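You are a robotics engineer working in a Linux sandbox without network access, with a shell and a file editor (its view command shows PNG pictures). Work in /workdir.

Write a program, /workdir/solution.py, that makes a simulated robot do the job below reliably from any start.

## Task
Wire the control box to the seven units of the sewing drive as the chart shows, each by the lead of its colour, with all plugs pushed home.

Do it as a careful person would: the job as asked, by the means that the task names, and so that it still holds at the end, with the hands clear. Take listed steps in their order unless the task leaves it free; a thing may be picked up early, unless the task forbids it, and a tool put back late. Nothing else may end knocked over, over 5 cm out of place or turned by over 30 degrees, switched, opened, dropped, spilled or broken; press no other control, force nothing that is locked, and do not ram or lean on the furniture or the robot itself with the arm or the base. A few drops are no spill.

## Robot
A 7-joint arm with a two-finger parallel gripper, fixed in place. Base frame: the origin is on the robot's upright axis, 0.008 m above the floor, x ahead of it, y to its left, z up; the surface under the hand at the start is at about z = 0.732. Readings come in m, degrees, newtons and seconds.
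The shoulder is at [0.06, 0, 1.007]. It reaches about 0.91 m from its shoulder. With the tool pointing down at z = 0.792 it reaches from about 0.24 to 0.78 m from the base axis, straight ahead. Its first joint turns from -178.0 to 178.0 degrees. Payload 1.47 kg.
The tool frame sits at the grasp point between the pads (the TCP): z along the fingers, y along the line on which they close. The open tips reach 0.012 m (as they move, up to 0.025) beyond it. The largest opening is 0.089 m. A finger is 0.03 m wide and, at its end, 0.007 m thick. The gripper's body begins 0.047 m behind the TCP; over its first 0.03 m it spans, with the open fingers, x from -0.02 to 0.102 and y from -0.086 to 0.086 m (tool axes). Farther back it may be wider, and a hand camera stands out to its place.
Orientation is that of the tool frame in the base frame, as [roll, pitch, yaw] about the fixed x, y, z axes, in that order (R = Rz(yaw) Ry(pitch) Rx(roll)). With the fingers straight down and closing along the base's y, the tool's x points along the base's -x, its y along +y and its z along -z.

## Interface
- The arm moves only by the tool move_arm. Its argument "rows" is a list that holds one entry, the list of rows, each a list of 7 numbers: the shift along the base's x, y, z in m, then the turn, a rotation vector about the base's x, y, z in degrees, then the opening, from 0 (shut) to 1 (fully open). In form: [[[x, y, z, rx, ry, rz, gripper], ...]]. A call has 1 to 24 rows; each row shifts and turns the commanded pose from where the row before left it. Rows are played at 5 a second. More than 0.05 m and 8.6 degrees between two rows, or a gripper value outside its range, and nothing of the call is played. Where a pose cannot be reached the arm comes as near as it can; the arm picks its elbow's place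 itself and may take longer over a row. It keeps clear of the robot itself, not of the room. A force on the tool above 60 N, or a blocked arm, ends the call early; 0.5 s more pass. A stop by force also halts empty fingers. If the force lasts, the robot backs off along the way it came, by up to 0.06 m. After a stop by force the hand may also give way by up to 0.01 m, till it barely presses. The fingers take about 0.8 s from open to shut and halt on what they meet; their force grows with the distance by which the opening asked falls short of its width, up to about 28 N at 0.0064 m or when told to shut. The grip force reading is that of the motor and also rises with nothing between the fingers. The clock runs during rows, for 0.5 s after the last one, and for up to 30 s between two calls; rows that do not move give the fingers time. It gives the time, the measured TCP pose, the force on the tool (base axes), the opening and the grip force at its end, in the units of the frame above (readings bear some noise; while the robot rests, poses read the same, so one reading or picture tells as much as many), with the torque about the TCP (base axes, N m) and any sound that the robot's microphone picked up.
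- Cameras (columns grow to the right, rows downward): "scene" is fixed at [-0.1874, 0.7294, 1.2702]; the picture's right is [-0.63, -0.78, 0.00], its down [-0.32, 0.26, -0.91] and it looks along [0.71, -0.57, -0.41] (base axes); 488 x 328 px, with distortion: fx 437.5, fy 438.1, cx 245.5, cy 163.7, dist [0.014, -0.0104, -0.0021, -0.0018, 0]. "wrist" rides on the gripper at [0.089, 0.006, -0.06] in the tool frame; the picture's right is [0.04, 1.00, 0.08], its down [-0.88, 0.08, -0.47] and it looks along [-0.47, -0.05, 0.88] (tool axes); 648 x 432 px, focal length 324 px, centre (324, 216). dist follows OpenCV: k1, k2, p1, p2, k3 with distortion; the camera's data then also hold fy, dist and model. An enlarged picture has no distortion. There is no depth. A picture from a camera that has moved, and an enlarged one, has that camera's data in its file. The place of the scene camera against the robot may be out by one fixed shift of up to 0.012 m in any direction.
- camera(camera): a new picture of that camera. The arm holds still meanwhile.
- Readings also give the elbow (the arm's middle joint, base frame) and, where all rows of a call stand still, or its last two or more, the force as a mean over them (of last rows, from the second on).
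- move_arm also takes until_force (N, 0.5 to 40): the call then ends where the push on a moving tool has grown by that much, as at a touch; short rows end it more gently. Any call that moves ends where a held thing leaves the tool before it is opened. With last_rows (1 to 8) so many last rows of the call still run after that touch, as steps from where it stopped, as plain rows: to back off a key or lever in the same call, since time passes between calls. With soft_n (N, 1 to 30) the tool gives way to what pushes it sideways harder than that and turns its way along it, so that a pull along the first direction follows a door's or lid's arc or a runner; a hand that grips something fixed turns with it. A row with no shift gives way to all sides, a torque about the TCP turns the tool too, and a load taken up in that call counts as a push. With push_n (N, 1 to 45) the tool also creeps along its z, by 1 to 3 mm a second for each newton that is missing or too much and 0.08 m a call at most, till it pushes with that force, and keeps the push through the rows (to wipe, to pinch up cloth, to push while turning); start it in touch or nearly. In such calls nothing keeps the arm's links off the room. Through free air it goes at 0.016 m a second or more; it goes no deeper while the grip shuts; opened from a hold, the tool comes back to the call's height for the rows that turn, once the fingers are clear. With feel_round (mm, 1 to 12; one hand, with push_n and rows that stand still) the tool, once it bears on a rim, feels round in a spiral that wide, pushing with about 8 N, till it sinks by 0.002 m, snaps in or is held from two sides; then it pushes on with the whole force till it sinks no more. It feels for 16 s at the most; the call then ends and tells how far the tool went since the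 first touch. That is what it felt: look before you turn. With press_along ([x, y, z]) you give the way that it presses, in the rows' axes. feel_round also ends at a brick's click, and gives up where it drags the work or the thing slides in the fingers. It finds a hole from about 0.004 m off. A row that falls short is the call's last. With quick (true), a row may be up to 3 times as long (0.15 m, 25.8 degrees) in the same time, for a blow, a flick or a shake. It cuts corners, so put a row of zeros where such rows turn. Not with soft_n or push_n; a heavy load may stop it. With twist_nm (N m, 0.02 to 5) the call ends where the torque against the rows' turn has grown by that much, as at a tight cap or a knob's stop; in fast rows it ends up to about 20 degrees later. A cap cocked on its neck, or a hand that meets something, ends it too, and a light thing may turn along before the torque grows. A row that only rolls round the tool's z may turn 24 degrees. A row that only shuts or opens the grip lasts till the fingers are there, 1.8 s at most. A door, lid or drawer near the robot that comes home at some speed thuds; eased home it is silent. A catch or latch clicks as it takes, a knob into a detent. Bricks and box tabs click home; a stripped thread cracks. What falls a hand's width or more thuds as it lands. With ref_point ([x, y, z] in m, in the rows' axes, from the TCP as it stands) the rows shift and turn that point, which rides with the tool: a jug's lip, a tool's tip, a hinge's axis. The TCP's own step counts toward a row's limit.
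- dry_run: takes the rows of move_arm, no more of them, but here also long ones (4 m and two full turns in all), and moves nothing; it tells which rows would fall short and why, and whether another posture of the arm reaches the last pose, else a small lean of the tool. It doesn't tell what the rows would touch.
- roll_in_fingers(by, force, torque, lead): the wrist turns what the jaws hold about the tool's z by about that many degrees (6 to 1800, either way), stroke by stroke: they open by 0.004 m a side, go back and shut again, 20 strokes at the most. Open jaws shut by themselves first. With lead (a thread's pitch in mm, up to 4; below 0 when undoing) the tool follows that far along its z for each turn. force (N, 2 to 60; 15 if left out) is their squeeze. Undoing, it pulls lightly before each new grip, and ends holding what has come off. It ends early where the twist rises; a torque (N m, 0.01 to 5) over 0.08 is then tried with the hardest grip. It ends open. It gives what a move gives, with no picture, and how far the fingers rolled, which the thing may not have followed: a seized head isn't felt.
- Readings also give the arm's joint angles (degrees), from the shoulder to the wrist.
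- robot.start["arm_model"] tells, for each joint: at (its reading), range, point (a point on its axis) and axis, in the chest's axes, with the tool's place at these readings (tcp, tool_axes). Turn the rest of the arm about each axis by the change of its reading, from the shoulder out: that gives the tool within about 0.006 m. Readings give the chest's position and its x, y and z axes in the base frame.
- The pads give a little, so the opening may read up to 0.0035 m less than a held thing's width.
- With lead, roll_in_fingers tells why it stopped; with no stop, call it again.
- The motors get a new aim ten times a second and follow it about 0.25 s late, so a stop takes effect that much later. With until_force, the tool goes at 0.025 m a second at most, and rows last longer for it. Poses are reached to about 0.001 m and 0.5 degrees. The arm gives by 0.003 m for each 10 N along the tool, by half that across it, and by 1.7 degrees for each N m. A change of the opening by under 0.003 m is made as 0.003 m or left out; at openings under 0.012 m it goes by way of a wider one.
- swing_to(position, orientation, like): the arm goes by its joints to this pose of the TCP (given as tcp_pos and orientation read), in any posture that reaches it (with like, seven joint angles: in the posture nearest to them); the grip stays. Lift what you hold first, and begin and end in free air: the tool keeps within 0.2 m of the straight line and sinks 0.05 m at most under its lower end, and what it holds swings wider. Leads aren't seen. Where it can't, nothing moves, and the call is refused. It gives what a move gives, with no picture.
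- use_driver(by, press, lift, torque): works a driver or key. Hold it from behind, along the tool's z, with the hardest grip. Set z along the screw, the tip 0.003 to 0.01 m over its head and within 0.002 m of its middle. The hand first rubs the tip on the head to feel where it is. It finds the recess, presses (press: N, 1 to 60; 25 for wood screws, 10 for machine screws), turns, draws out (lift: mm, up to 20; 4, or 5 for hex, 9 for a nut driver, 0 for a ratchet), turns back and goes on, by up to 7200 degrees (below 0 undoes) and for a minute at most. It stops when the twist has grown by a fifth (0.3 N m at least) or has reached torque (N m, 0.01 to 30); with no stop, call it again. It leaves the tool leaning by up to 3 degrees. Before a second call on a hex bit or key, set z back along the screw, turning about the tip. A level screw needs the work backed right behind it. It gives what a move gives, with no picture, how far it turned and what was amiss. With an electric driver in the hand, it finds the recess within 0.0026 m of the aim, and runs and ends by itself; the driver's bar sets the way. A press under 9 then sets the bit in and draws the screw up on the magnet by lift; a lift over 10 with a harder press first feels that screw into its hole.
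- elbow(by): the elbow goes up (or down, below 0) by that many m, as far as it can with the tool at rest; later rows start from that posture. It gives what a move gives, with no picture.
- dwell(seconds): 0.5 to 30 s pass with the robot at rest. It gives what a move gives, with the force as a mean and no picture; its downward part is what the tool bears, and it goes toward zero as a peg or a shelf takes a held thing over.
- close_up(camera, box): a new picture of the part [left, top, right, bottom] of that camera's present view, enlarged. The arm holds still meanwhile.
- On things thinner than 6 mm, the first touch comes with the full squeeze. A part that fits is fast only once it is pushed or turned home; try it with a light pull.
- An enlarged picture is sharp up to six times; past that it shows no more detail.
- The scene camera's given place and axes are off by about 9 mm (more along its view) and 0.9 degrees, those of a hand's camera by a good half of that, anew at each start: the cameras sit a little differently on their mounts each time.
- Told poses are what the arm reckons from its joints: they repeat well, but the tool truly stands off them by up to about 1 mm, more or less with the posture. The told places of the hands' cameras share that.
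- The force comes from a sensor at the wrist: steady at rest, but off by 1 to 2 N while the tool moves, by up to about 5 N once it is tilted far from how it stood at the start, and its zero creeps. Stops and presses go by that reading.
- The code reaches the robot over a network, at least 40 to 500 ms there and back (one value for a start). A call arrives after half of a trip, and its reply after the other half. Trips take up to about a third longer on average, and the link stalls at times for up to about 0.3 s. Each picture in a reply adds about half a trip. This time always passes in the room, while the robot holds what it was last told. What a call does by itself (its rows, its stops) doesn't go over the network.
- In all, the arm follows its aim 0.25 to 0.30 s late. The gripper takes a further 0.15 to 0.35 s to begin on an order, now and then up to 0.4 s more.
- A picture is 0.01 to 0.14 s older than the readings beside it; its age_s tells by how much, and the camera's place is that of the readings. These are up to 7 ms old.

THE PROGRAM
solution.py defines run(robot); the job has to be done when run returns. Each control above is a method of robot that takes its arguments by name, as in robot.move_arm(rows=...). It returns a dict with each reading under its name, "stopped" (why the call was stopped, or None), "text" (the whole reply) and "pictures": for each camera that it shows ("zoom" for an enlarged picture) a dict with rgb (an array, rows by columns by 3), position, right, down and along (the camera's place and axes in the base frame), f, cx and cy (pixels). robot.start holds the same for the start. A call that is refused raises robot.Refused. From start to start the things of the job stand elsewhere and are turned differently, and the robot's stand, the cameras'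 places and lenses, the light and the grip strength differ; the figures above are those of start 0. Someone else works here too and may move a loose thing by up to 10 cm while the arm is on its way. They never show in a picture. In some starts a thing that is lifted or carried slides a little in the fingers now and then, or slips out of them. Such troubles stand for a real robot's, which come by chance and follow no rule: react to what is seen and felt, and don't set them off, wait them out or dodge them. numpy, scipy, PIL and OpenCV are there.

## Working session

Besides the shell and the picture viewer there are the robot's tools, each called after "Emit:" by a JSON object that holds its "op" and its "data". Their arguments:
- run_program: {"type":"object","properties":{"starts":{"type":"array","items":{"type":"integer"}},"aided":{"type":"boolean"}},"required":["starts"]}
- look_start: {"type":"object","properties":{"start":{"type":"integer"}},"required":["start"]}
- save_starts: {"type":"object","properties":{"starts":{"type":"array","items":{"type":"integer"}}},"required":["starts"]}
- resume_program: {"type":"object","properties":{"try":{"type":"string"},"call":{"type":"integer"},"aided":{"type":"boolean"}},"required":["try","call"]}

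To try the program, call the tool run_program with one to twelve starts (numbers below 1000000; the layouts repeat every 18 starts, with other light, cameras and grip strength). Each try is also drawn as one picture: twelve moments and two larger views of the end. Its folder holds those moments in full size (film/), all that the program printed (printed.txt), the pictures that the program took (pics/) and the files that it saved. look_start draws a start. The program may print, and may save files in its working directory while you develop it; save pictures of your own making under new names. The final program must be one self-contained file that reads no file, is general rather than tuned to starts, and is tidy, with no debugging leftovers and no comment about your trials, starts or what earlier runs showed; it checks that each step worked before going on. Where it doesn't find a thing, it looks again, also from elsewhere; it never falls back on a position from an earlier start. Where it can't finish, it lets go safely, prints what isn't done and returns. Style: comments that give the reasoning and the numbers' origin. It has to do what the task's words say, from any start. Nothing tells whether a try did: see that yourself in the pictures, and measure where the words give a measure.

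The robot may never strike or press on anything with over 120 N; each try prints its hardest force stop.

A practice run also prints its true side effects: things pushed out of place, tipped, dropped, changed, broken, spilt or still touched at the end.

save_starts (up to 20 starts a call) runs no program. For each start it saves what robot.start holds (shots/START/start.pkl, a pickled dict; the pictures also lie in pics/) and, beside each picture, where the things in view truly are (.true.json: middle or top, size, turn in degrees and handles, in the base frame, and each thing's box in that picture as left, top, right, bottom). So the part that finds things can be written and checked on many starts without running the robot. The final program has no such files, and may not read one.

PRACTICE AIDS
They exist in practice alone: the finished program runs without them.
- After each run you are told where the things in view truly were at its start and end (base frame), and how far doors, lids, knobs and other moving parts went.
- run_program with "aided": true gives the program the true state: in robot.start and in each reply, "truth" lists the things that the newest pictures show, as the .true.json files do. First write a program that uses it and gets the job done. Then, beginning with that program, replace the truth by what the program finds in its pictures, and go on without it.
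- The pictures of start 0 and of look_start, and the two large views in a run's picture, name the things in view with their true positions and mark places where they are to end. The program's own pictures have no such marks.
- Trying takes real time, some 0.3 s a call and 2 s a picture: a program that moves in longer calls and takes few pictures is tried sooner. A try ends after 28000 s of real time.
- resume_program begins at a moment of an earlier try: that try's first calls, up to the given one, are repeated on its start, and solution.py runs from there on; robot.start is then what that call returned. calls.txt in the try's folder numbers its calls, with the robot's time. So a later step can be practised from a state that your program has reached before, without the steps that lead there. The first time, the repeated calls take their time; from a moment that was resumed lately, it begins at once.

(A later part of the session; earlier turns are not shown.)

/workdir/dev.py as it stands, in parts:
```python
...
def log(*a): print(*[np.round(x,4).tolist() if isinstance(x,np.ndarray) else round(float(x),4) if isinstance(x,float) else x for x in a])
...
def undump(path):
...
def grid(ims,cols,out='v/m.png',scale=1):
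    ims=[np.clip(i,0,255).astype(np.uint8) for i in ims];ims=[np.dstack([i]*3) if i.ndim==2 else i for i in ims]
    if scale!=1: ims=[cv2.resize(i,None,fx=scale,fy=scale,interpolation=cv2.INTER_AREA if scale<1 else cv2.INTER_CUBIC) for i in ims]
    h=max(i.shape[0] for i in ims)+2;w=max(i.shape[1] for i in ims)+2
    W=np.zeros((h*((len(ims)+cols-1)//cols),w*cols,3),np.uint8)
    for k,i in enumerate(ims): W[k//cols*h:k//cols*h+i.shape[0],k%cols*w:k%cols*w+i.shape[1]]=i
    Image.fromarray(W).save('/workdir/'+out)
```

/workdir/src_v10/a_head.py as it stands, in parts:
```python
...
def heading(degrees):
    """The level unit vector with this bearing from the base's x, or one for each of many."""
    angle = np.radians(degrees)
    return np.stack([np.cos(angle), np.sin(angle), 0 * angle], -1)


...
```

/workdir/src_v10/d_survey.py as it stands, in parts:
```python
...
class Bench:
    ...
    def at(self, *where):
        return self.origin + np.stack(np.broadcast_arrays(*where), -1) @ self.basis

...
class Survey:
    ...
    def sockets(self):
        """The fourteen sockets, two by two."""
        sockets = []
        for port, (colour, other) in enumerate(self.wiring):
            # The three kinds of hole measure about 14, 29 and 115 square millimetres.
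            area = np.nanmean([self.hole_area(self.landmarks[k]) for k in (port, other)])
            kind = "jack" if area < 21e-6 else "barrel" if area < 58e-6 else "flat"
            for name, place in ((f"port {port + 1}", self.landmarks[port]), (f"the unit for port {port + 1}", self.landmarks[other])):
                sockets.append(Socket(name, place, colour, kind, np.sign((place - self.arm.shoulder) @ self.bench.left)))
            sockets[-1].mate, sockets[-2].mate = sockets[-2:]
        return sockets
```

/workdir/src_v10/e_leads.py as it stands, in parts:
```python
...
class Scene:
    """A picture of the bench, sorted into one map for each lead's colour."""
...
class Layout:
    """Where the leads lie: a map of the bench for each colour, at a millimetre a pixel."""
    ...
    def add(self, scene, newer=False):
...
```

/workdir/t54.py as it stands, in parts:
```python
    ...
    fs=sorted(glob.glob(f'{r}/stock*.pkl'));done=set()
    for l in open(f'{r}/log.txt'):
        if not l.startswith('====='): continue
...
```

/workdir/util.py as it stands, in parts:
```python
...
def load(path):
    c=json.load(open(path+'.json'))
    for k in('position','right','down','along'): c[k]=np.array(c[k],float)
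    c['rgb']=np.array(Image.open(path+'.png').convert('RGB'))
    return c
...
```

View /workdir/v/m1.png

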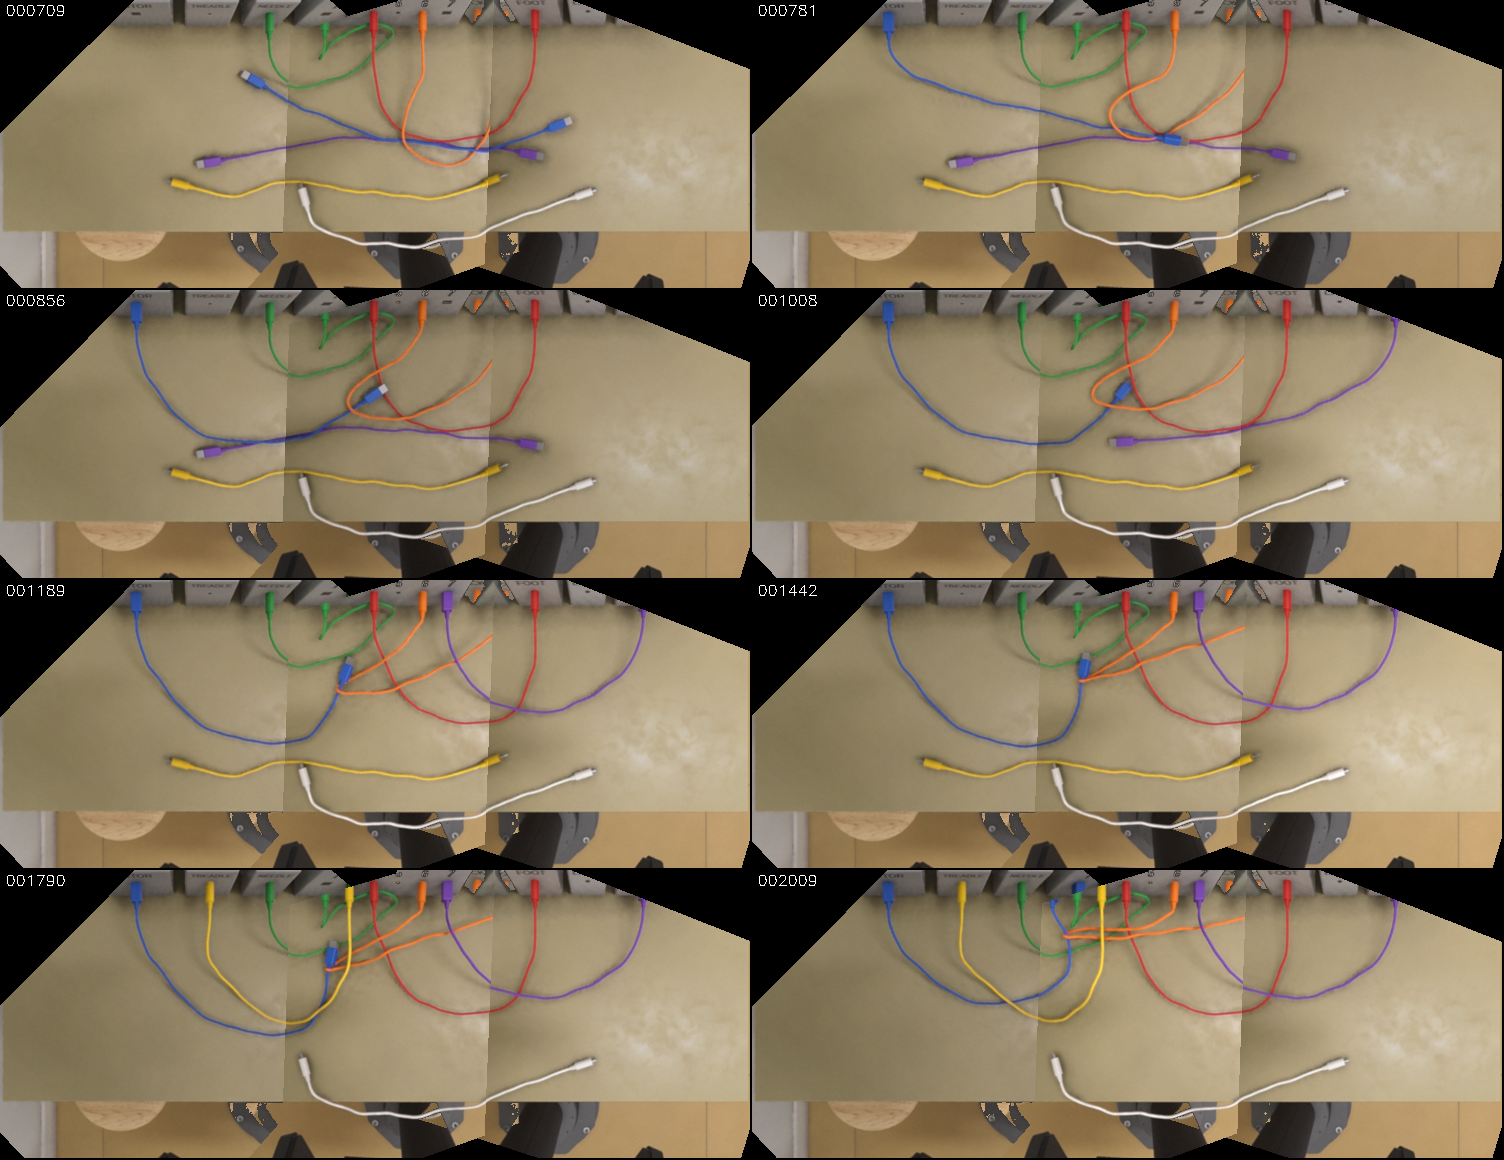

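```bash
cd /workdir && cat dev.py && cat > t60.py <<'EOF'
exec(open('dev.py').read())
import re
def hull(layout,bench,colour,A,B):
    seen=cv2.morphologyEx((layout.maps[colour]>0.5).astype(np.uint8),cv2.MORPH_OPEN,np.ones((2,2)))
    _,pieces=cv2.connectedComponents(seen)
    P=layout.grid[(seen>0)&(np.bincount(pieces.ravel())[pieces]>60)]
    P=P[np.linalg.norm(P-A,axis=1)+np.linalg.norm(P-B,axis=1)<0.58]
    return cv2.convexHull(np.vstack([P,A,B])[:,:2].astype(np.float32))
out=[]
for d in sorted(sum((glob.glob(f'runs/{r}_start*') for r in sys.argv[1:]),[])):
    txt=open(d+'/log.txt').read()
    for blk in txt.split('\n===== ')[1:]:
        head=blk.split('\n')[0].split();t=float(head[0]);colour=head[-1];name=' '.join(head[1:-1])
        f=min(glob.glob(f'{d}/stock*.pkl'),key=lambda f:abs(int(f[-10:-4])-t))
        L=[l for l in blk.split('\n') if not l.startswith(' ')]
        cl=[l for l in L if l.startswith('close') and not l.endswith('[]')]
        if not cl: continue
        raw=pickle.load(open(f,'rb'));S=raw[3]
        s=next(x for x in S if x[0]==name)
        loops=[(a,b) for a,b in zip(S[::2],S[1::2]) if a[4] and b[4] and np.linalg.norm(a[1]-s[1])+np.linalg.norm(b[1]-s[1])>0.34]
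        if not loops: continue
        views,bench,pal,S=undump(f)
        p=bench.at(*eval(cl[0].split(' ',2)[2])[0][0])
        loops=[(a,b) for a,b in loops if np.linalg.norm(a[1]-p)+np.linalg.norm(b[1]-p)<0.6]
        if not loops: continue
        lay=Layout(bench)
        for v in views: lay.add(Scene(v,bench,pal))
        for a,b in loops:
            dist=cv2.pointPolygonTest(hull(lay,bench,a[2],a[1],b[1]),tuple(map(float,p[:2])),True)
            if dist>-0.02:
                ev=[l.split()[1] if l.startswith('by ') else ' '.join(l.split()[:2]) if not l.startswith('RESULT') else l.split()[-1] for l in L if re.match('by |HELD|CARRY|SNAG|CAUGHT|RESULT',l)]
                print(d[5:],int(t),name.replace('the unit for port','unit'),colour,'in',a[2],'need %.2f'%(np.linalg.norm(a[1]-s[1])+np.linalg.norm(b[1]-s[1])),'depth %.0f'%(dist*1e3),' '.join(ev),flush=True)
EOF
(python3 t60.py 037 044 > /tmp/a.txt 2>&1 & python3 t60.py 045 049 > /tmp/b.txt 2>&1; wait); cat /tmp/a.txt /tmp/b.txt | cut -c1-150
```

```text
import glob,pickle,sys,time
for _f in sorted(glob.glob('/workdir/src/*.py')): exec(compile(open(_f).read(),_f,'exec'))
from PIL import Image
np.set_printoptions(precision=4,suppress=True,linewidth=170)
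def log(*a): print(*[np.round(x,4).tolist() if isinstance(x,np.ndarray) else round(float(x),4) if isinstance(x,float) else x for x in a])
def dump(*a): pass
def undump(path):
    def conv(o):
        if isinstance(o,list): return [conv(a) for a in o]
        if isinstance(o,dict):
            d={k:conv(a) for k,a in o.items() if k!='__c'}
            if '__c' in o:
                x=object.__new__(globals()[o['__c']]);x.__dict__.update(d);return x
            return d
        return o
    return conv(pickle.load(open(path,'rb')))
def grid(ims,cols,out='v/m.png',scale=1):
    ims=[np.clip(i,0,255).astype(np.uint8) for i in ims];ims=[np.dstack([i]*3) if i.ndim==2 else i for i in ims]
    if scale!=1: ims=[cv2.resize(i,None,fx=scale,fy=scale,interpolation=cv2.INTER_AREA if scale<1 else cv2.INTER_CUBIC) for i in ims]
    h=max(i.shape[0] for i in ims)+2;w=max(i.shape[1] for i in ims)+2
    W=np.zeros((h*((len(ims)+cols-1)//cols),w*cols,3),np.uint8)
    for k,i in enumerate(ims): W[k//cols*h:k//cols*h+i.shape[0],k%cols*w:k%cols*w+i.shape[1]]=i
    Image.fromarray(W).save('/workdir/'+out)
037_start54 581 port 7 purple in green need 0.46 depth 59 body cord True
037_start54 886 port 6 orange in blue need 0.62 depth 11 body HELD FAST cord cord body body cord
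037_start55 686 port 2 green in red need 0.40 depth 10 cord True
037_start55 947 port 6 orange in blue need 0.61 depth 5 cord True
037_start58 619 port 1 blue in red need 0.48 depth 32 CARRY HIGH CARRY FAILED
037_start58 619 port 1 blue in orange need 0.47 depth 54 CARRY HIGH CARRY FAILED
037_start58 684 port 1 blue in red need 0.48 depth 31 cord True
037_start58 684 port 1 blue in orange need 0.47 depth 26 cord True
037_start59 803 port 2 green in red need 0.40 depth -2 cord cord True
037_start59 1090 port 1 blue in red need 0.47 depth -13 body body True
037_start59 1420 port 7 purple in blue need 0.68 depth -11 cord body True
037_start59 1420 port 7 purple in green need 0.46 depth 25 cord body True
037_start60 523 port 6 orange in blue need 0.61 depth -5 True
037_start60 1125 unit 7 purple in red need 0.57 depth -8 True
037_start60 1125 unit 7 purple in white need 0.47 depth 0 True
037_start60 1207 port 7 purple in yellow need 0.50 depth -8 body HELD FAST body HELD FAST CARRY HIGH CARRY FAILED SNAG [-0.2,
037_start60 1406 port 7 purple in green need 0.45 depth 18 cord cord
037_start60 1406 port 7 purple in yellow need 0.50 depth 14 cord cord
037_start61 662 port 1 blue in red need 0.47 depth -7 body body HELD FAST CARRY HIGH CARRY FAILED
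037_start61 662 port 1 blue in orange need 0.46 depth -13 body body HELD FAST CARRY HIGH CARRY FAILED
037_start61 811 port 1 blue in red need 0.47 depth -11 CARRY HIGH CARRY FAILED SNAG [1.7,
037_start61 811 port 1 blue in orange need 0.46 depth 24 CARRY HIGH CARRY FAILED SNAG [1.7,
037_start61 968 port 1 blue in red need 0.47 depth -19 body HELD FAST cord True
037_start61 968 port 1 blue in orange need 0.46 depth 15 body HELD FAST cord True
037_start62 390 port 2 green in red need 0.40 depth 16 body body True
037_start62 829 port 6 orange in blue need 0.61 depth -5 CARRY HIGH True
037_start63 337 port 2 green in red need 0.41 depth -10 cord cord cord cord cord cord
037_start63 701 port 2 green in red need 0.41 depth 0 body cord body True
037_start63 939 port 1 blue in red need 0.48 depth -19 CARRY HIGH CARRY FAILED
037_start63 939 port 1 blue in orange need 0.47 depth 33 CARRY HIGH CARRY FAILED
037_start63 1007 port 1 blue in orange need 0.47 depth 0 CARRY HIGH CARRY FAILED
037_start63 1150 port 1 blue in orange need 0.47 depth -11 body HELD FAST cord HELD FAST cord body HELD FAST cord cord
037_start63 1334 port 1 blue in orange need 0.47 depth 18 cord True
037_start64 467 port 1 blue in red need 0.48 depth 81 True
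037_start64 467 port 1 blue in orange need 0.47 depth 52 True
037_start65 235 port 4 red in blue need 0.48 depth 42 False
037_start65 415 port 6 orange in blue need 0.61 depth 40 True
037_start66 420 port 7 purple in green need 0.45 depth 13 CARRY HIGH
037_start66 1632 port 4 red in blue need 0.47 depth -15 True
037_start69 530 port 1 blue in orange need 0.45 depth -9 body True
037_start69 623 port 5 white in blue need 0.54 depth -14 True
037_start69 1016 port 3 yellow in white need 0.44 depth -7 cord cord True
037_start69 1016 port 3 yellow in purple need 0.59 depth -18 cord cord True
044_start73 463 port 2 green in red need 0.40 depth 9 cord True
044_start73 792 port 1 blue in orange need 0.45 depth -10 CARRY HIGH CARRY FAILED
044_start73 876 port 1 blue in red need 0.47 depth -8 body cord body True
044_start73 876 port 1 blue in orange need 0.45 depth 21 body cord body True
044_start74 717 port 1 blue in orange need 0.46 depth 46 CARRY HIGH True
044_start74 824 port 4 red in blue need 0.48 depth 25 CARRY HIGH CARRY FAILED SNAG [2.6,
044_start74 1055 port 4 red in blue need 0.48 depth 29 body True
044_start75 361 port 2 green in red need 0.40 depth 2 cord cord cord cord cord cord
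044_start75 626 port 2 green in red need 0.40 depth 44 True
044_start75 700 port 6 orange in green need 0.39 depth 20 cord True
044_start75 913 port 7 purple in green need 0.46 depth -11 body True
044_start77 638 port 1 blue in orange need 0.46 depth -18 body cord body True
044_start77 1037 port 7 purple in blue need 0.68 depth -12 body cord cord body cord
044_start77 1037 port 7 purple in green need 0.46 depth 31 body cord cord body cord
044_start77 1182 port 7 purple in green need 0.46 depth 22 cord True
044_start78 567 port 6 orange in blue need 0.61 depth -7 True
044_start79 895 port 1 blue in red need 0.47 depth -10 body True
044_start79 895 port 1 blue in orange need 0.46 depth -10 body True
044_start81 354 port 2 green in red need 0.41 depth -17 body True
044_start81 733 port 1 blue in red need 0.48 depth -8 body True
044_start81 733 port 1 blue in orange need 0.47 depth -10 body True
044_start82 436 port 6 orange in green need 0.40 depth 31 True
044_start82 656 port 1 blue in red need 0.48 depth 66 True
044_start82 656 port 1 blue in orange need 0.47 depth 28 True
044_start82 866 port 7 purple in green need 0.47 depth 20 body HELD FAST cord True
044_start84 370 port 7 purple in green need 0.45 depth 14 CARRY HIGH CARRY FAILED
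044_start84 508 port 7 purple in green need 0.45 depth 1 cord True
044_start85 963 port 1 blue in red need 0.47 depth -16 cord True
044_start85 963 port 1 blue in orange need 0.46 depth 16 cord True
044_start86 463 port 6 orange in green need 0.39 depth -7 cord cord True
044_start86 857 port 7 purple in green need 0.46 depth -13 True
044_start89 899 port 7 purple in green need 0.46 depth -19 True
044_start89 1248 port 5 white in yellow need 0.37 depth -8 body True
045_start101 501 port 4 red in blue need 0.48 depth 32 body True
045_start101 872 port 6 orange in blue need 0.61 depth -2 body body True
045_start103 978 port 1 blue in red need 0.47 depth -10 body True
045_start103 978 port 1 blue in orange need 0.46 depth -7 body True
045_start105 843 port 1 blue in red need 0.47 depth 2 cord cord body HELD FAST body body cord
045_start105 843 port 1 blue in orange need 0.45 depth -1 cord cord body HELD FAST body body cord
045_start105 1003 port 1 blue in red need 0.47 depth -16 cord True
045_start105 1090 port 5 white in blue need 0.54 depth -16 True
045_start105 1478 port 7 purple in green need 0.45 depth -9 body HELD FAST body HELD FAST True
045_start106 718 port 1 blue in orange need 0.46 depth 23 body True
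045_start106 878 port 4 red in blue need 0.48 depth -6 cord cord True
045_start107 1098 port 7 purple in green need 0.46 depth -10 True
045_start107 1390 unit 5 white in red need 0.42 depth 46 body True
045_start107 1390 unit 5 white in orange need 0.43 depth -8 body True
045_start107 1553 port 5 white in yellow need 0.37 depth -7 body True
045_start114 534 port 6 orange in blue need 0.61 depth -7 True
045_start114 1018 port 7 purple in yellow need 0.50 depth -11 body HELD FAST CARRY HIGH CARRY FAILED SNAG [0.1,
045_start114 1141 port 7 purple in green need 0.45 depth 20 cord body body cord body
045_start114 1141 port 7 purple in yellow need 0.50 depth 1 cord body body cord body
045_start90 486 port 7 purple in green need 0.46 depth 44 body body body True
045_start90 878 port 6 orange in blue need 0.62 depth -7 True
045_start93 300 port 2 green in red need 0.40 depth 3 cord cord cord cord cord cord
045_start93 555 port 2 green in red need 0.40 depth 70 True
045_start93 627 port 6 orange in green need 0.39 depth 14 cord True
045_start94 710 port 1 blue in red need 0.48 depth 33 CARRY HIGH CARRY FAILED CAUGHT [9.3, SNAG [3.7,
045_start94 710 port 1 blue in orange need 0.47 depth 50 CARRY HIGH CARRY FAILED CAUGHT [9.3, SNAG [3.7,
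045_start94 801 port 1 blue in red need 0.48 depth 25 body body HELD FAST cord body HELD FAST SNAG [3.0, body HELD FAST
045_start94 801 port 1 blue in orange need 0.47 depth 8 body body HELD FAST cord body HELD FAST SNAG [3.0, body HELD FAST
045_start94 1053 port 1 blue in red need 0.48 depth 17 cord True
045_start94 1053 port 1 blue in orange need 0.47 depth 22 cord True
045_start96 496 port 6 orange in blue need 0.61 depth -7 body True
045_start96 1214 port 7 purple in yellow need 0.50 depth -10 body HELD FAST body HELD FAST CARRY HIGH CARRY FAILED CAUGHT [2.7, SNAG [-0.6,
045_start96 1421 port 7 purple in green need 0.45 depth -9 cord body True
045_start96 1421 port 7 purple in yellow need 0.50 depth 9 cord body True
045_start97 906 port 1 blue in red need 0.47 depth 22 body SNAG [1.4, True
045_start97 906 port 1 blue in orange need 0.46 depth -5 body SNAG [1.4, True
045_start98 399 port 2 green in red need 0.40 depth 31 True
049_start100 719 port 1 blue in orange need 0.47 depth 34 body True
049_start102 397 port 7 purple in green need 0.45 depth 16 CARRY HIGH CARRY FAILED
049_start102 544 port 7 purple in green need 0.45 depth -11 
049_start102 611 port 7 purple in green need 0.45 depth -11 body cord body
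049_start104 423 port 6 orange in green need 0.39 depth 21 cord True
049_start104 729 unit 7 purple in red need 0.57 depth -19 True
049_start104 822 port 7 purple in green need 0.46 depth -14 
049_start104 1106 port 1 blue in orange need 0.46 depth -20 True
049_start115 794 port 1 blue in red need 0.47 depth 22 cord True
049_start115 794 port 1 blue in orange need 0.46 depth 1 cord True
049_start119 315 port 4 red in blue need 0.48 depth 36 True
049_start119 636 port 6 orange in blue need 0.61 depth 31 body True
049_start119 892 port 2 green in red need 0.40 depth 13 cord cord cord True
049_start119 1490 port 3 yellow in white need 0.44 depth -18 body True
049_start132 525 port 6 orange in blue need 0.61 depth -7 True
049_start133 781 port 1 blue in red need 0.47 depth -3 CARRY HIGH CARRY FAILED
049_start133 781 port 1 blue in orange need 0.46 depth -9 CARRY HIGH CARRY FAILED
049_start133 855 port 1 blue in red need 0.47 depth -18 CARRY HIGH CARRY FAILED SNAG [2.0,
049_start133 855 port 1 blue in orange need 0.46 depth 34 CARRY HIGH CARRY FAILED SNAG [2.0,
049_start133 1008 port 1 blue in red need 0.47 depth -16 body CARRY HIGH CARRY FAILED
049_start133 1008 port 1 blue in orange need 0.46 depth 28 body CARRY HIGH CARRY FAILED
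049_start133 1188 port 1 blue in orange need 0.46 depth -9 CAUGHT [-1.3,
049_start133 1244 port 1 blue in orange need 0.46 depth -14 cord HELD FAST body CARRY HIGH CARRY FAILED
049_start133 1442 port 1 blue in orange need 0.46 depth -12 body CARRY HIGH CARRY FAILED
049_start133 1658 port 1 blue in orange need 0.46 depth -7 CARRY HIGH CARRY FAILED
049_start133 1789 port 1 blue in orange need 0.46 depth -8 CARRY HIGH CARRY FAILED
049_start133 1843 port 1 blue in orange need 0.46 depth -9 
049_start133 1899 port 1 blue in orange need 0.46 depth -12 True
049_start150 572 port 6 orange in blue need 0.61 depth -8 body body body True
049_start150 572 port 6 orange in green need 0.39 depth -18 body body body True
049_start150 1441 port 7 purple in yellow need 0.51 depth -13 cord cord True
049_start91 465 port 2 green in red need 0.40 depth 16 cord True
049_start91 802 port 1 blue in orange need 0.45 depth -11 body True
049_start91 1296 port 3 yellow in white need 0.44 depth -7 True
049_start92 598 port 1 blue in orange need 0.46 depth 71 True
049_start92 773 port 4 red in blue need 0.48 depth -9 body True
049_start95 657 port 2 green in red need 0.40 depth 2 cord
049_start95 657 port 2 green in orange need 0.39 depth -10 cord
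049_start95 788 port 2 green in red need 0.40 depth 6 body HELD FAST body True
049_start95 788 port 2 green in orange need 0.39 depth -11 body HELD FAST body True
049_start99 535 port 2 green in red need 0.41 depth -11 cord True
049_start99 848 port 1 blue in red need 0.48 depth 28 True
```

```bash
cd /workdir; cat > t61.py <<'EOF'
import glob,re,sys,numpy as np
LEFT={'unit':dict(blue=.38,yellow=.265,green=.17,orange=-.17,red=-.26,white=-.34,purple=-.44),'port':dict(blue=.103,green=.069,yellow=.034,red=0,white=-.034,orange=-.069,purple=-.103)}
rows=[]
for d in sorted(sum((glob.glob(f'runs/{r}_start*') for r in ('034','037','044','045','049')),[])):
    L=[l for l in open(d+'/log.txt').read().split('\n') if l.startswith(('stock','=====','RESULT','close'))]
    for i,l in enumerate(L):
        if l.startswith('RESULT') and l.endswith('True'):
            c=l.split()[-2];kind='unit' if 'unit' in l else 'port'
            before=eval(next(x for x in L[i::-1] if x.startswith('stock'))[6:]).get(c,[])
            aft=next((x for x in L[i:] if x.startswith('stock')),None)
            if not aft or len(before)!=2: continue
            after=eval(aft[6:]).get(c,[])
            if len(after)!=1: continue
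            cl=next(x for x in L[i::-1] if x.startswith('close') and not x.endswith('[]'))
            p=np.array(eval(cl.split(' ',2)[2])[0][0][:2])
            o=max(before,key=lambda b:np.linalg.norm(np.array(b[:2])-p))
            a=np.array([LEFT[kind][c],.045]);v=np.array(o[:2])-a;n=np.linalg.norm(v)
            pred=a+v/n*max(n,.47)
            rows.append((d[5:],kind,c,p,np.array(o[:2]),np.array(after[0][:2]),after[0][3],n,pred))
print(len(rows))
for r in sorted(rows,key=lambda r:-r[8][1]):
    if r[8][1]>.31 or r[5][1]>.30: print(r[0],r[1],r[2],'plug',r[3].round(2),'other',r[4].round(2),'dist %.2f pred out %.2f'%(r[7],r[8][1]),'->',r[5].round(2),'OFF' if r[6]==0 and r[5][1]>.3 else '')
EOF
python3 t61.py
```

```text
418
049_start150 port purple plug [0.24 0.2 ] other [-0.09  0.25] dist 0.21 pred out 0.51 -> [-0.12  0.33] OFF
045_start94 unit white plug [-0.3  0.3] other [-0.26  0.33] dist 0.30 pred out 0.50 -> [0.04 0.3 ] 
034_start47 port yellow plug [-0.2   0.23] other [0.24 0.3 ] dist 0.33 pred out 0.41 -> [0.25 0.28] 
045_start101 port yellow plug [-0.18  0.22] other [0.26 0.3 ] dist 0.34 pred out 0.40 -> [0.26 0.29] 
049_start119 port yellow plug [-0.2   0.21] other [0.26 0.3 ] dist 0.34 pred out 0.40 -> [0.29 0.32] 
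037_start65 port yellow plug [-0.21  0.21] other [0.26 0.3 ] dist 0.34 pred out 0.40 -> [0.26 0.28] 
037_start55 port yellow plug [-0.24  0.22] other [0.26 0.31] dist 0.35 pred out 0.40 -> [0.26 0.3 ] 
044_start73 port yellow plug [-0.18  0.22] other [0.26 0.3 ] dist 0.35 pred out 0.40 -> [0.28 0.28] 
049_start150 port yellow plug [-0.32  0.2 ] other [0.16 0.18] dist 0.19 pred out 0.39 -> [0.19 0.18] 
037_start66 port red plug [0.21 0.2 ] other [-0.26  0.32] dist 0.37 pred out 0.39 -> [-0.27  0.33] OFF
034_start37 port yellow plug [-0.2   0.25] other [0.28 0.31] dist 0.36 pred out 0.38 -> [0.25 0.3 ] 
034_start38 port white plug [0.21 0.26] other [-0.29  0.31] dist 0.36 pred out 0.38 -> [-0.35  0.32] 
049_start92 port white plug [0.22 0.25] other [-0.28  0.3 ] dist 0.35 pred out 0.38 -> [-0.34  0.3 ] 
049_start91 port yellow plug [-0.19  0.18] other [0.29 0.3 ] dist 0.36 pred out 0.38 -> [0.16 0.33] OFF
037_start69 port white plug [0.21 0.2 ] other [-0.28  0.29] dist 0.35 pred out 0.37 -> [-0.3   0.29] 
045_start105 port white plug [0.21 0.21] other [-0.29  0.29] dist 0.36 pred out 0.37 -> [-0.29  0.29] 
044_start84 port yellow plug [-0.15  0.24] other [0.33 0.31] dist 0.40 pred out 0.36 -> [0.4  0.33] 
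034_start50 port blue plug [-0.3   0.22] other [0.34 0.25] dist 0.32 pred out 0.36 -> [0.12 0.25] 
037_start66 port yellow plug [-0.15  0.25] other [0.33 0.31] dist 0.40 pred out 0.36 -> [0.3  0.28] 
049_start102 port yellow plug [-0.15  0.24] other [0.34 0.31] dist 0.40 pred out 0.35 -> [0.4  0.33] 
049_start99 port blue plug [-0.2  0.1] other [0.29 0.2 ] dist 0.24 pred out 0.35 -> [0.34 0.2 ] 
037_start58 port yellow plug [-0.14  0.28] other [0.35 0.31] dist 0.41 pred out 0.35 -> [0.39 0.3 ] 
049_start95 port red plug [0.24 0.13] other [-0.15  0.17] dist 0.20 pred out 0.34 -> [-0.18  0.16] 
037_start60 unit purple plug [-0.15  0.2 ] other [0.   0.33] dist 0.53 pred out 0.33 -> [0.03 0.18] 
037_start64 port yellow plug [-0.16  0.21] other [0.34 0.28] dist 0.39 pred out 0.33 -> [0.37 0.29] 
044_start82 port yellow plug [-0.16  0.24] other [0.34 0.28] dist 0.39 pred out 0.33 -> [0.4  0.29] 
049_start100 unit white plug [-0.29  0.27] other [0.2  0.32] dist 0.60 pred out 0.32 -> [0.04 0.29] 
044_start82 unit white plug [-0.28  0.26] other [0.19 0.32] dist 0.60 pred out 0.32 -> [0.04 0.28] 
037_start64 unit white plug [-0.3   0.27] other [0.19 0.32] dist 0.59 pred out 0.32 -> [0.04 0.28] 
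037_start58 unit white plug [-0.31  0.3 ] other [0.17 0.32] dist 0.58 pred out 0.32 -> [0.04 0.3 ] 
034_start50 port yellow plug [-0.12  0.23] other [0.38 0.29] dist 0.42 pred out 0.31 -> [0.39 0.29] 
044_start77 unit white plug [-0.35  0.24] other [0.15 0.31] dist 0.56 pred out 0.31 -> [0.05 0.3 ] 
034_start43 unit white plug [-0.35  0.26] other [0.12 0.28] dist 0.51 pred out 0.28 -> [0.02 0.32] 
049_start115 unit white plug [-0.34  0.26] other [0.12 0.28] dist 0.51 pred out 0.28 -> [0.02 0.32] 
045_start97 unit white plug [-0.33  0.27] other [0.11 0.28] dist 0.51 pred out 0.28 -> [0.04 0.3 ] 
```

```bash
cd /workdir && python3 - <<'EOF'
s=open('t60.py').read()
s=s.replace(">0.34]",">0.425]").replace("        loops=[(a,b) for a,b in loops if np.linalg.norm(a[1]-p)","        ah=heading(eval(cl[0].split(' ',2)[2])[0][1]+bench.facing)\n        loops=[(a,b) for a,b in loops if np.linalg.norm(a[1]-p)")
s=s[:s.index("        for a,b in loops:\n")]+'''        H=[hull(lay,bench,a[2],a[1],b[1]) for a,b in loops]
        D=[max(cv2.pointPolygonTest(h,tuple(map(float,(p+ah*k)[:2])),True) for h in H) for k in (0.02,0,-.02,-.04,-.06)]
        if max(D)>-0.008:
            ev=[l.split()[1] if l.startswith('by ') else l.split()[1][:1]+'!' if l.startswith(('HELD','CARRY')) else l[:4] if not l.startswith('RESULT') else l.split()[-1] for l in L if re.match('by |HELD|CARRY|SNAG|CAUGHT|RESULT',l)]
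            print(d[5:8]+d[14:],int(t),colour[:3],*['%.0f'%(x*1e3) for x in D],' '.join(ev),flush=True)
'''
open('t62.py','w').write(s)
EOF
(python3 t62.py 037 044 > /tmp/a.txt 2>&1 & python3 t62.py 045 049 > /tmp/b.txt 2>&1; wait); cat /tmp/a.txt /tmp/b.txt | awk '$9!="cord"' | sort -k6,6n | cut -c1-70
```

```text
03759 1334 pur -83 -64 -45 -26 -7 True
045101 1569 yel -67 -50 -34 -19 -7 True
03755 1295 yel -61 -43 -26 -10 2 body True
04475 913 pur -5 -11 -23 -37 -52 body True
045105 1309 yel -50 -37 -23 -10 3 body True
045107 1098 pur -5 -10 -22 -37 -55 True
049100 1588 pur -58 -40 -22 -3 12 True
03765 809 red -38 -29 -20 -12 -6 body True
04473 1302 yel -56 -37 -19 -3 10 True
03765 1234 yel -35 -24 -13 -3 5 body True
04481 733 blu -7 -8 -13 -20 -32 body True
045101 872 ora 7 -2 -12 -30 -50 body body True
04590 878 ora -4 -7 -12 -19 -26 True
04486 783 pur -46 -29 -11 6 16 True
049119 1490 yel -26 -18 -9 -2 3 body True
04477 638 blu -29 -18 -7 3 9 body cord body True
03761 662 blu -6 -7 -6 1 7 body body F! H! F!
03762 829 ora -5 -5 -6 -6 -7 H! True
049132 525 ora -8 -7 -6 -5 -4 True
03769 530 blu -16 -9 -5 -6 -13 body True
045105 1478 pur -8 -9 -4 10 22 body F! body F! True
03760 523 ora -8 -5 -3 -1 2 True
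04478 567 ora -13 -7 -3 1 5 True
045114 534 ora -12 -7 -3 2 6 True
049133 1188 blu -16 -9 -3 -9 -28 CAUG
03760 1125 pur 8 0 -2 -0 -1 True
045103 978 blu -11 -7 -2 -1 -3 body True
04596 496 ora -13 -7 -2 3 8 body True
049104 729 pur -37 -19 -2 12 15 True
049133 1442 blu -23 -12 -2 -20 -40 body H! F!
049150 572 ora -18 -8 -2 3 8 body body body True
04992 773 red -16 -9 -2 4 8 body True
049133 1658 blu -17 -7 -1 -21 -40 H! F!
049133 781 blu -1 -3 -1 6 9 H! F!
03759 1090 blu -27 -13 -0 12 15 body body True
04596 1214 pur -22 -10 0 9 -6 body F! body F! H! F! CAUG SNAG
049133 1789 blu -19 -8 -0 -19 -39 H! F!
049133 1843 blu -20 -9 0 -18 -38 
049133 1899 blu -27 -12 -0 -16 -36 True
04991 802 blu -25 -11 -0 8 0 body True
03760 1207 pur -17 -8 1 8 -10 body F! body F! H! F! SNAG
04479 895 blu -19 -10 1 10 17 body True
04482 866 pur 14 20 1 -18 -38 body F! cord True
045114 1018 pur -25 -11 1 7 -4 body F! H! F! SNAG
04473 792 blu -23 -10 2 11 5 H! F!
03763 1150 blu -25 -11 3 -8 -28 body F! cord F! cord body F! cord cord
03766 420 pur 21 13 3 -9 -22 H!
04991 1296 yel -17 -7 3 9 6 True
03761 968 blu 8 15 4 -13 -33 body F! cord True
049102 544 pur -29 -11 5 17 18 
03754 886 ora 11 11 6 -5 -17 body F! cord cord body body cord
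04484 370 pur 15 14 7 -5 -18 H! F!
045106 718 blu 32 23 8 -7 -24 body True
03763 1007 blu -8 0 9 -8 -28 H! F!
049102 611 pur -30 -11 9 -6 -24 body cord body
049102 397 pur 12 16 10 -2 -14 H! F!
045107 1390 whi -27 -8 11 31 50 body True
04594 801 blu 35 25 11 2 -11 body body F! cord body F! SNAG body F!
049133 1008 blu 37 28 11 -6 -24 body H! F!
04473 876 blu 23 21 13 5 -12 body cord body True
04474 824 red 31 25 13 -5 -25 H! F! SNAG
049100 719 blu 51 34 16 -1 -19 body True
04474 1055 red 40 29 18 2 -15 body True
049133 855 blu 40 34 19 0 -19 H! F! SNAG
03761 811 blu 25 24 20 6 -13 H! F! SNAG
04477 1037 pur 41 31 21 11 1 body cord cord body cord
04597 906 blu 21 22 22 28 40 body SNAG True
049119 636 ora 38 31 23 15 5 body True
03763 939 blu 37 33 24 10 -8 H! F!
04999 848 blu 31 28 24 18 10 True
04590 486 pur 63 44 26 7 -11 body body body True
04474 717 blu 40 46 31 11 -8 H! True
04594 710 blu 63 50 33 17 0 H! F! CAUG SNAG
045101 501 red 28 32 36 41 30 body True
03765 415 ora 40 40 37 34 29 True
03758 619 blu 54 54 38 22 6 H! F!
049119 315 red 30 36 41 47 33 True
03754 581 pur 66 59 42 24 7 body cord True
03765 235 red 39 42 45 48 36 False
04482 656 blu 65 66 61 41 21 True
04992 598 blu 54 71 62 43 25 True
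03764 467 blu 78 81 79 64 44 True
```

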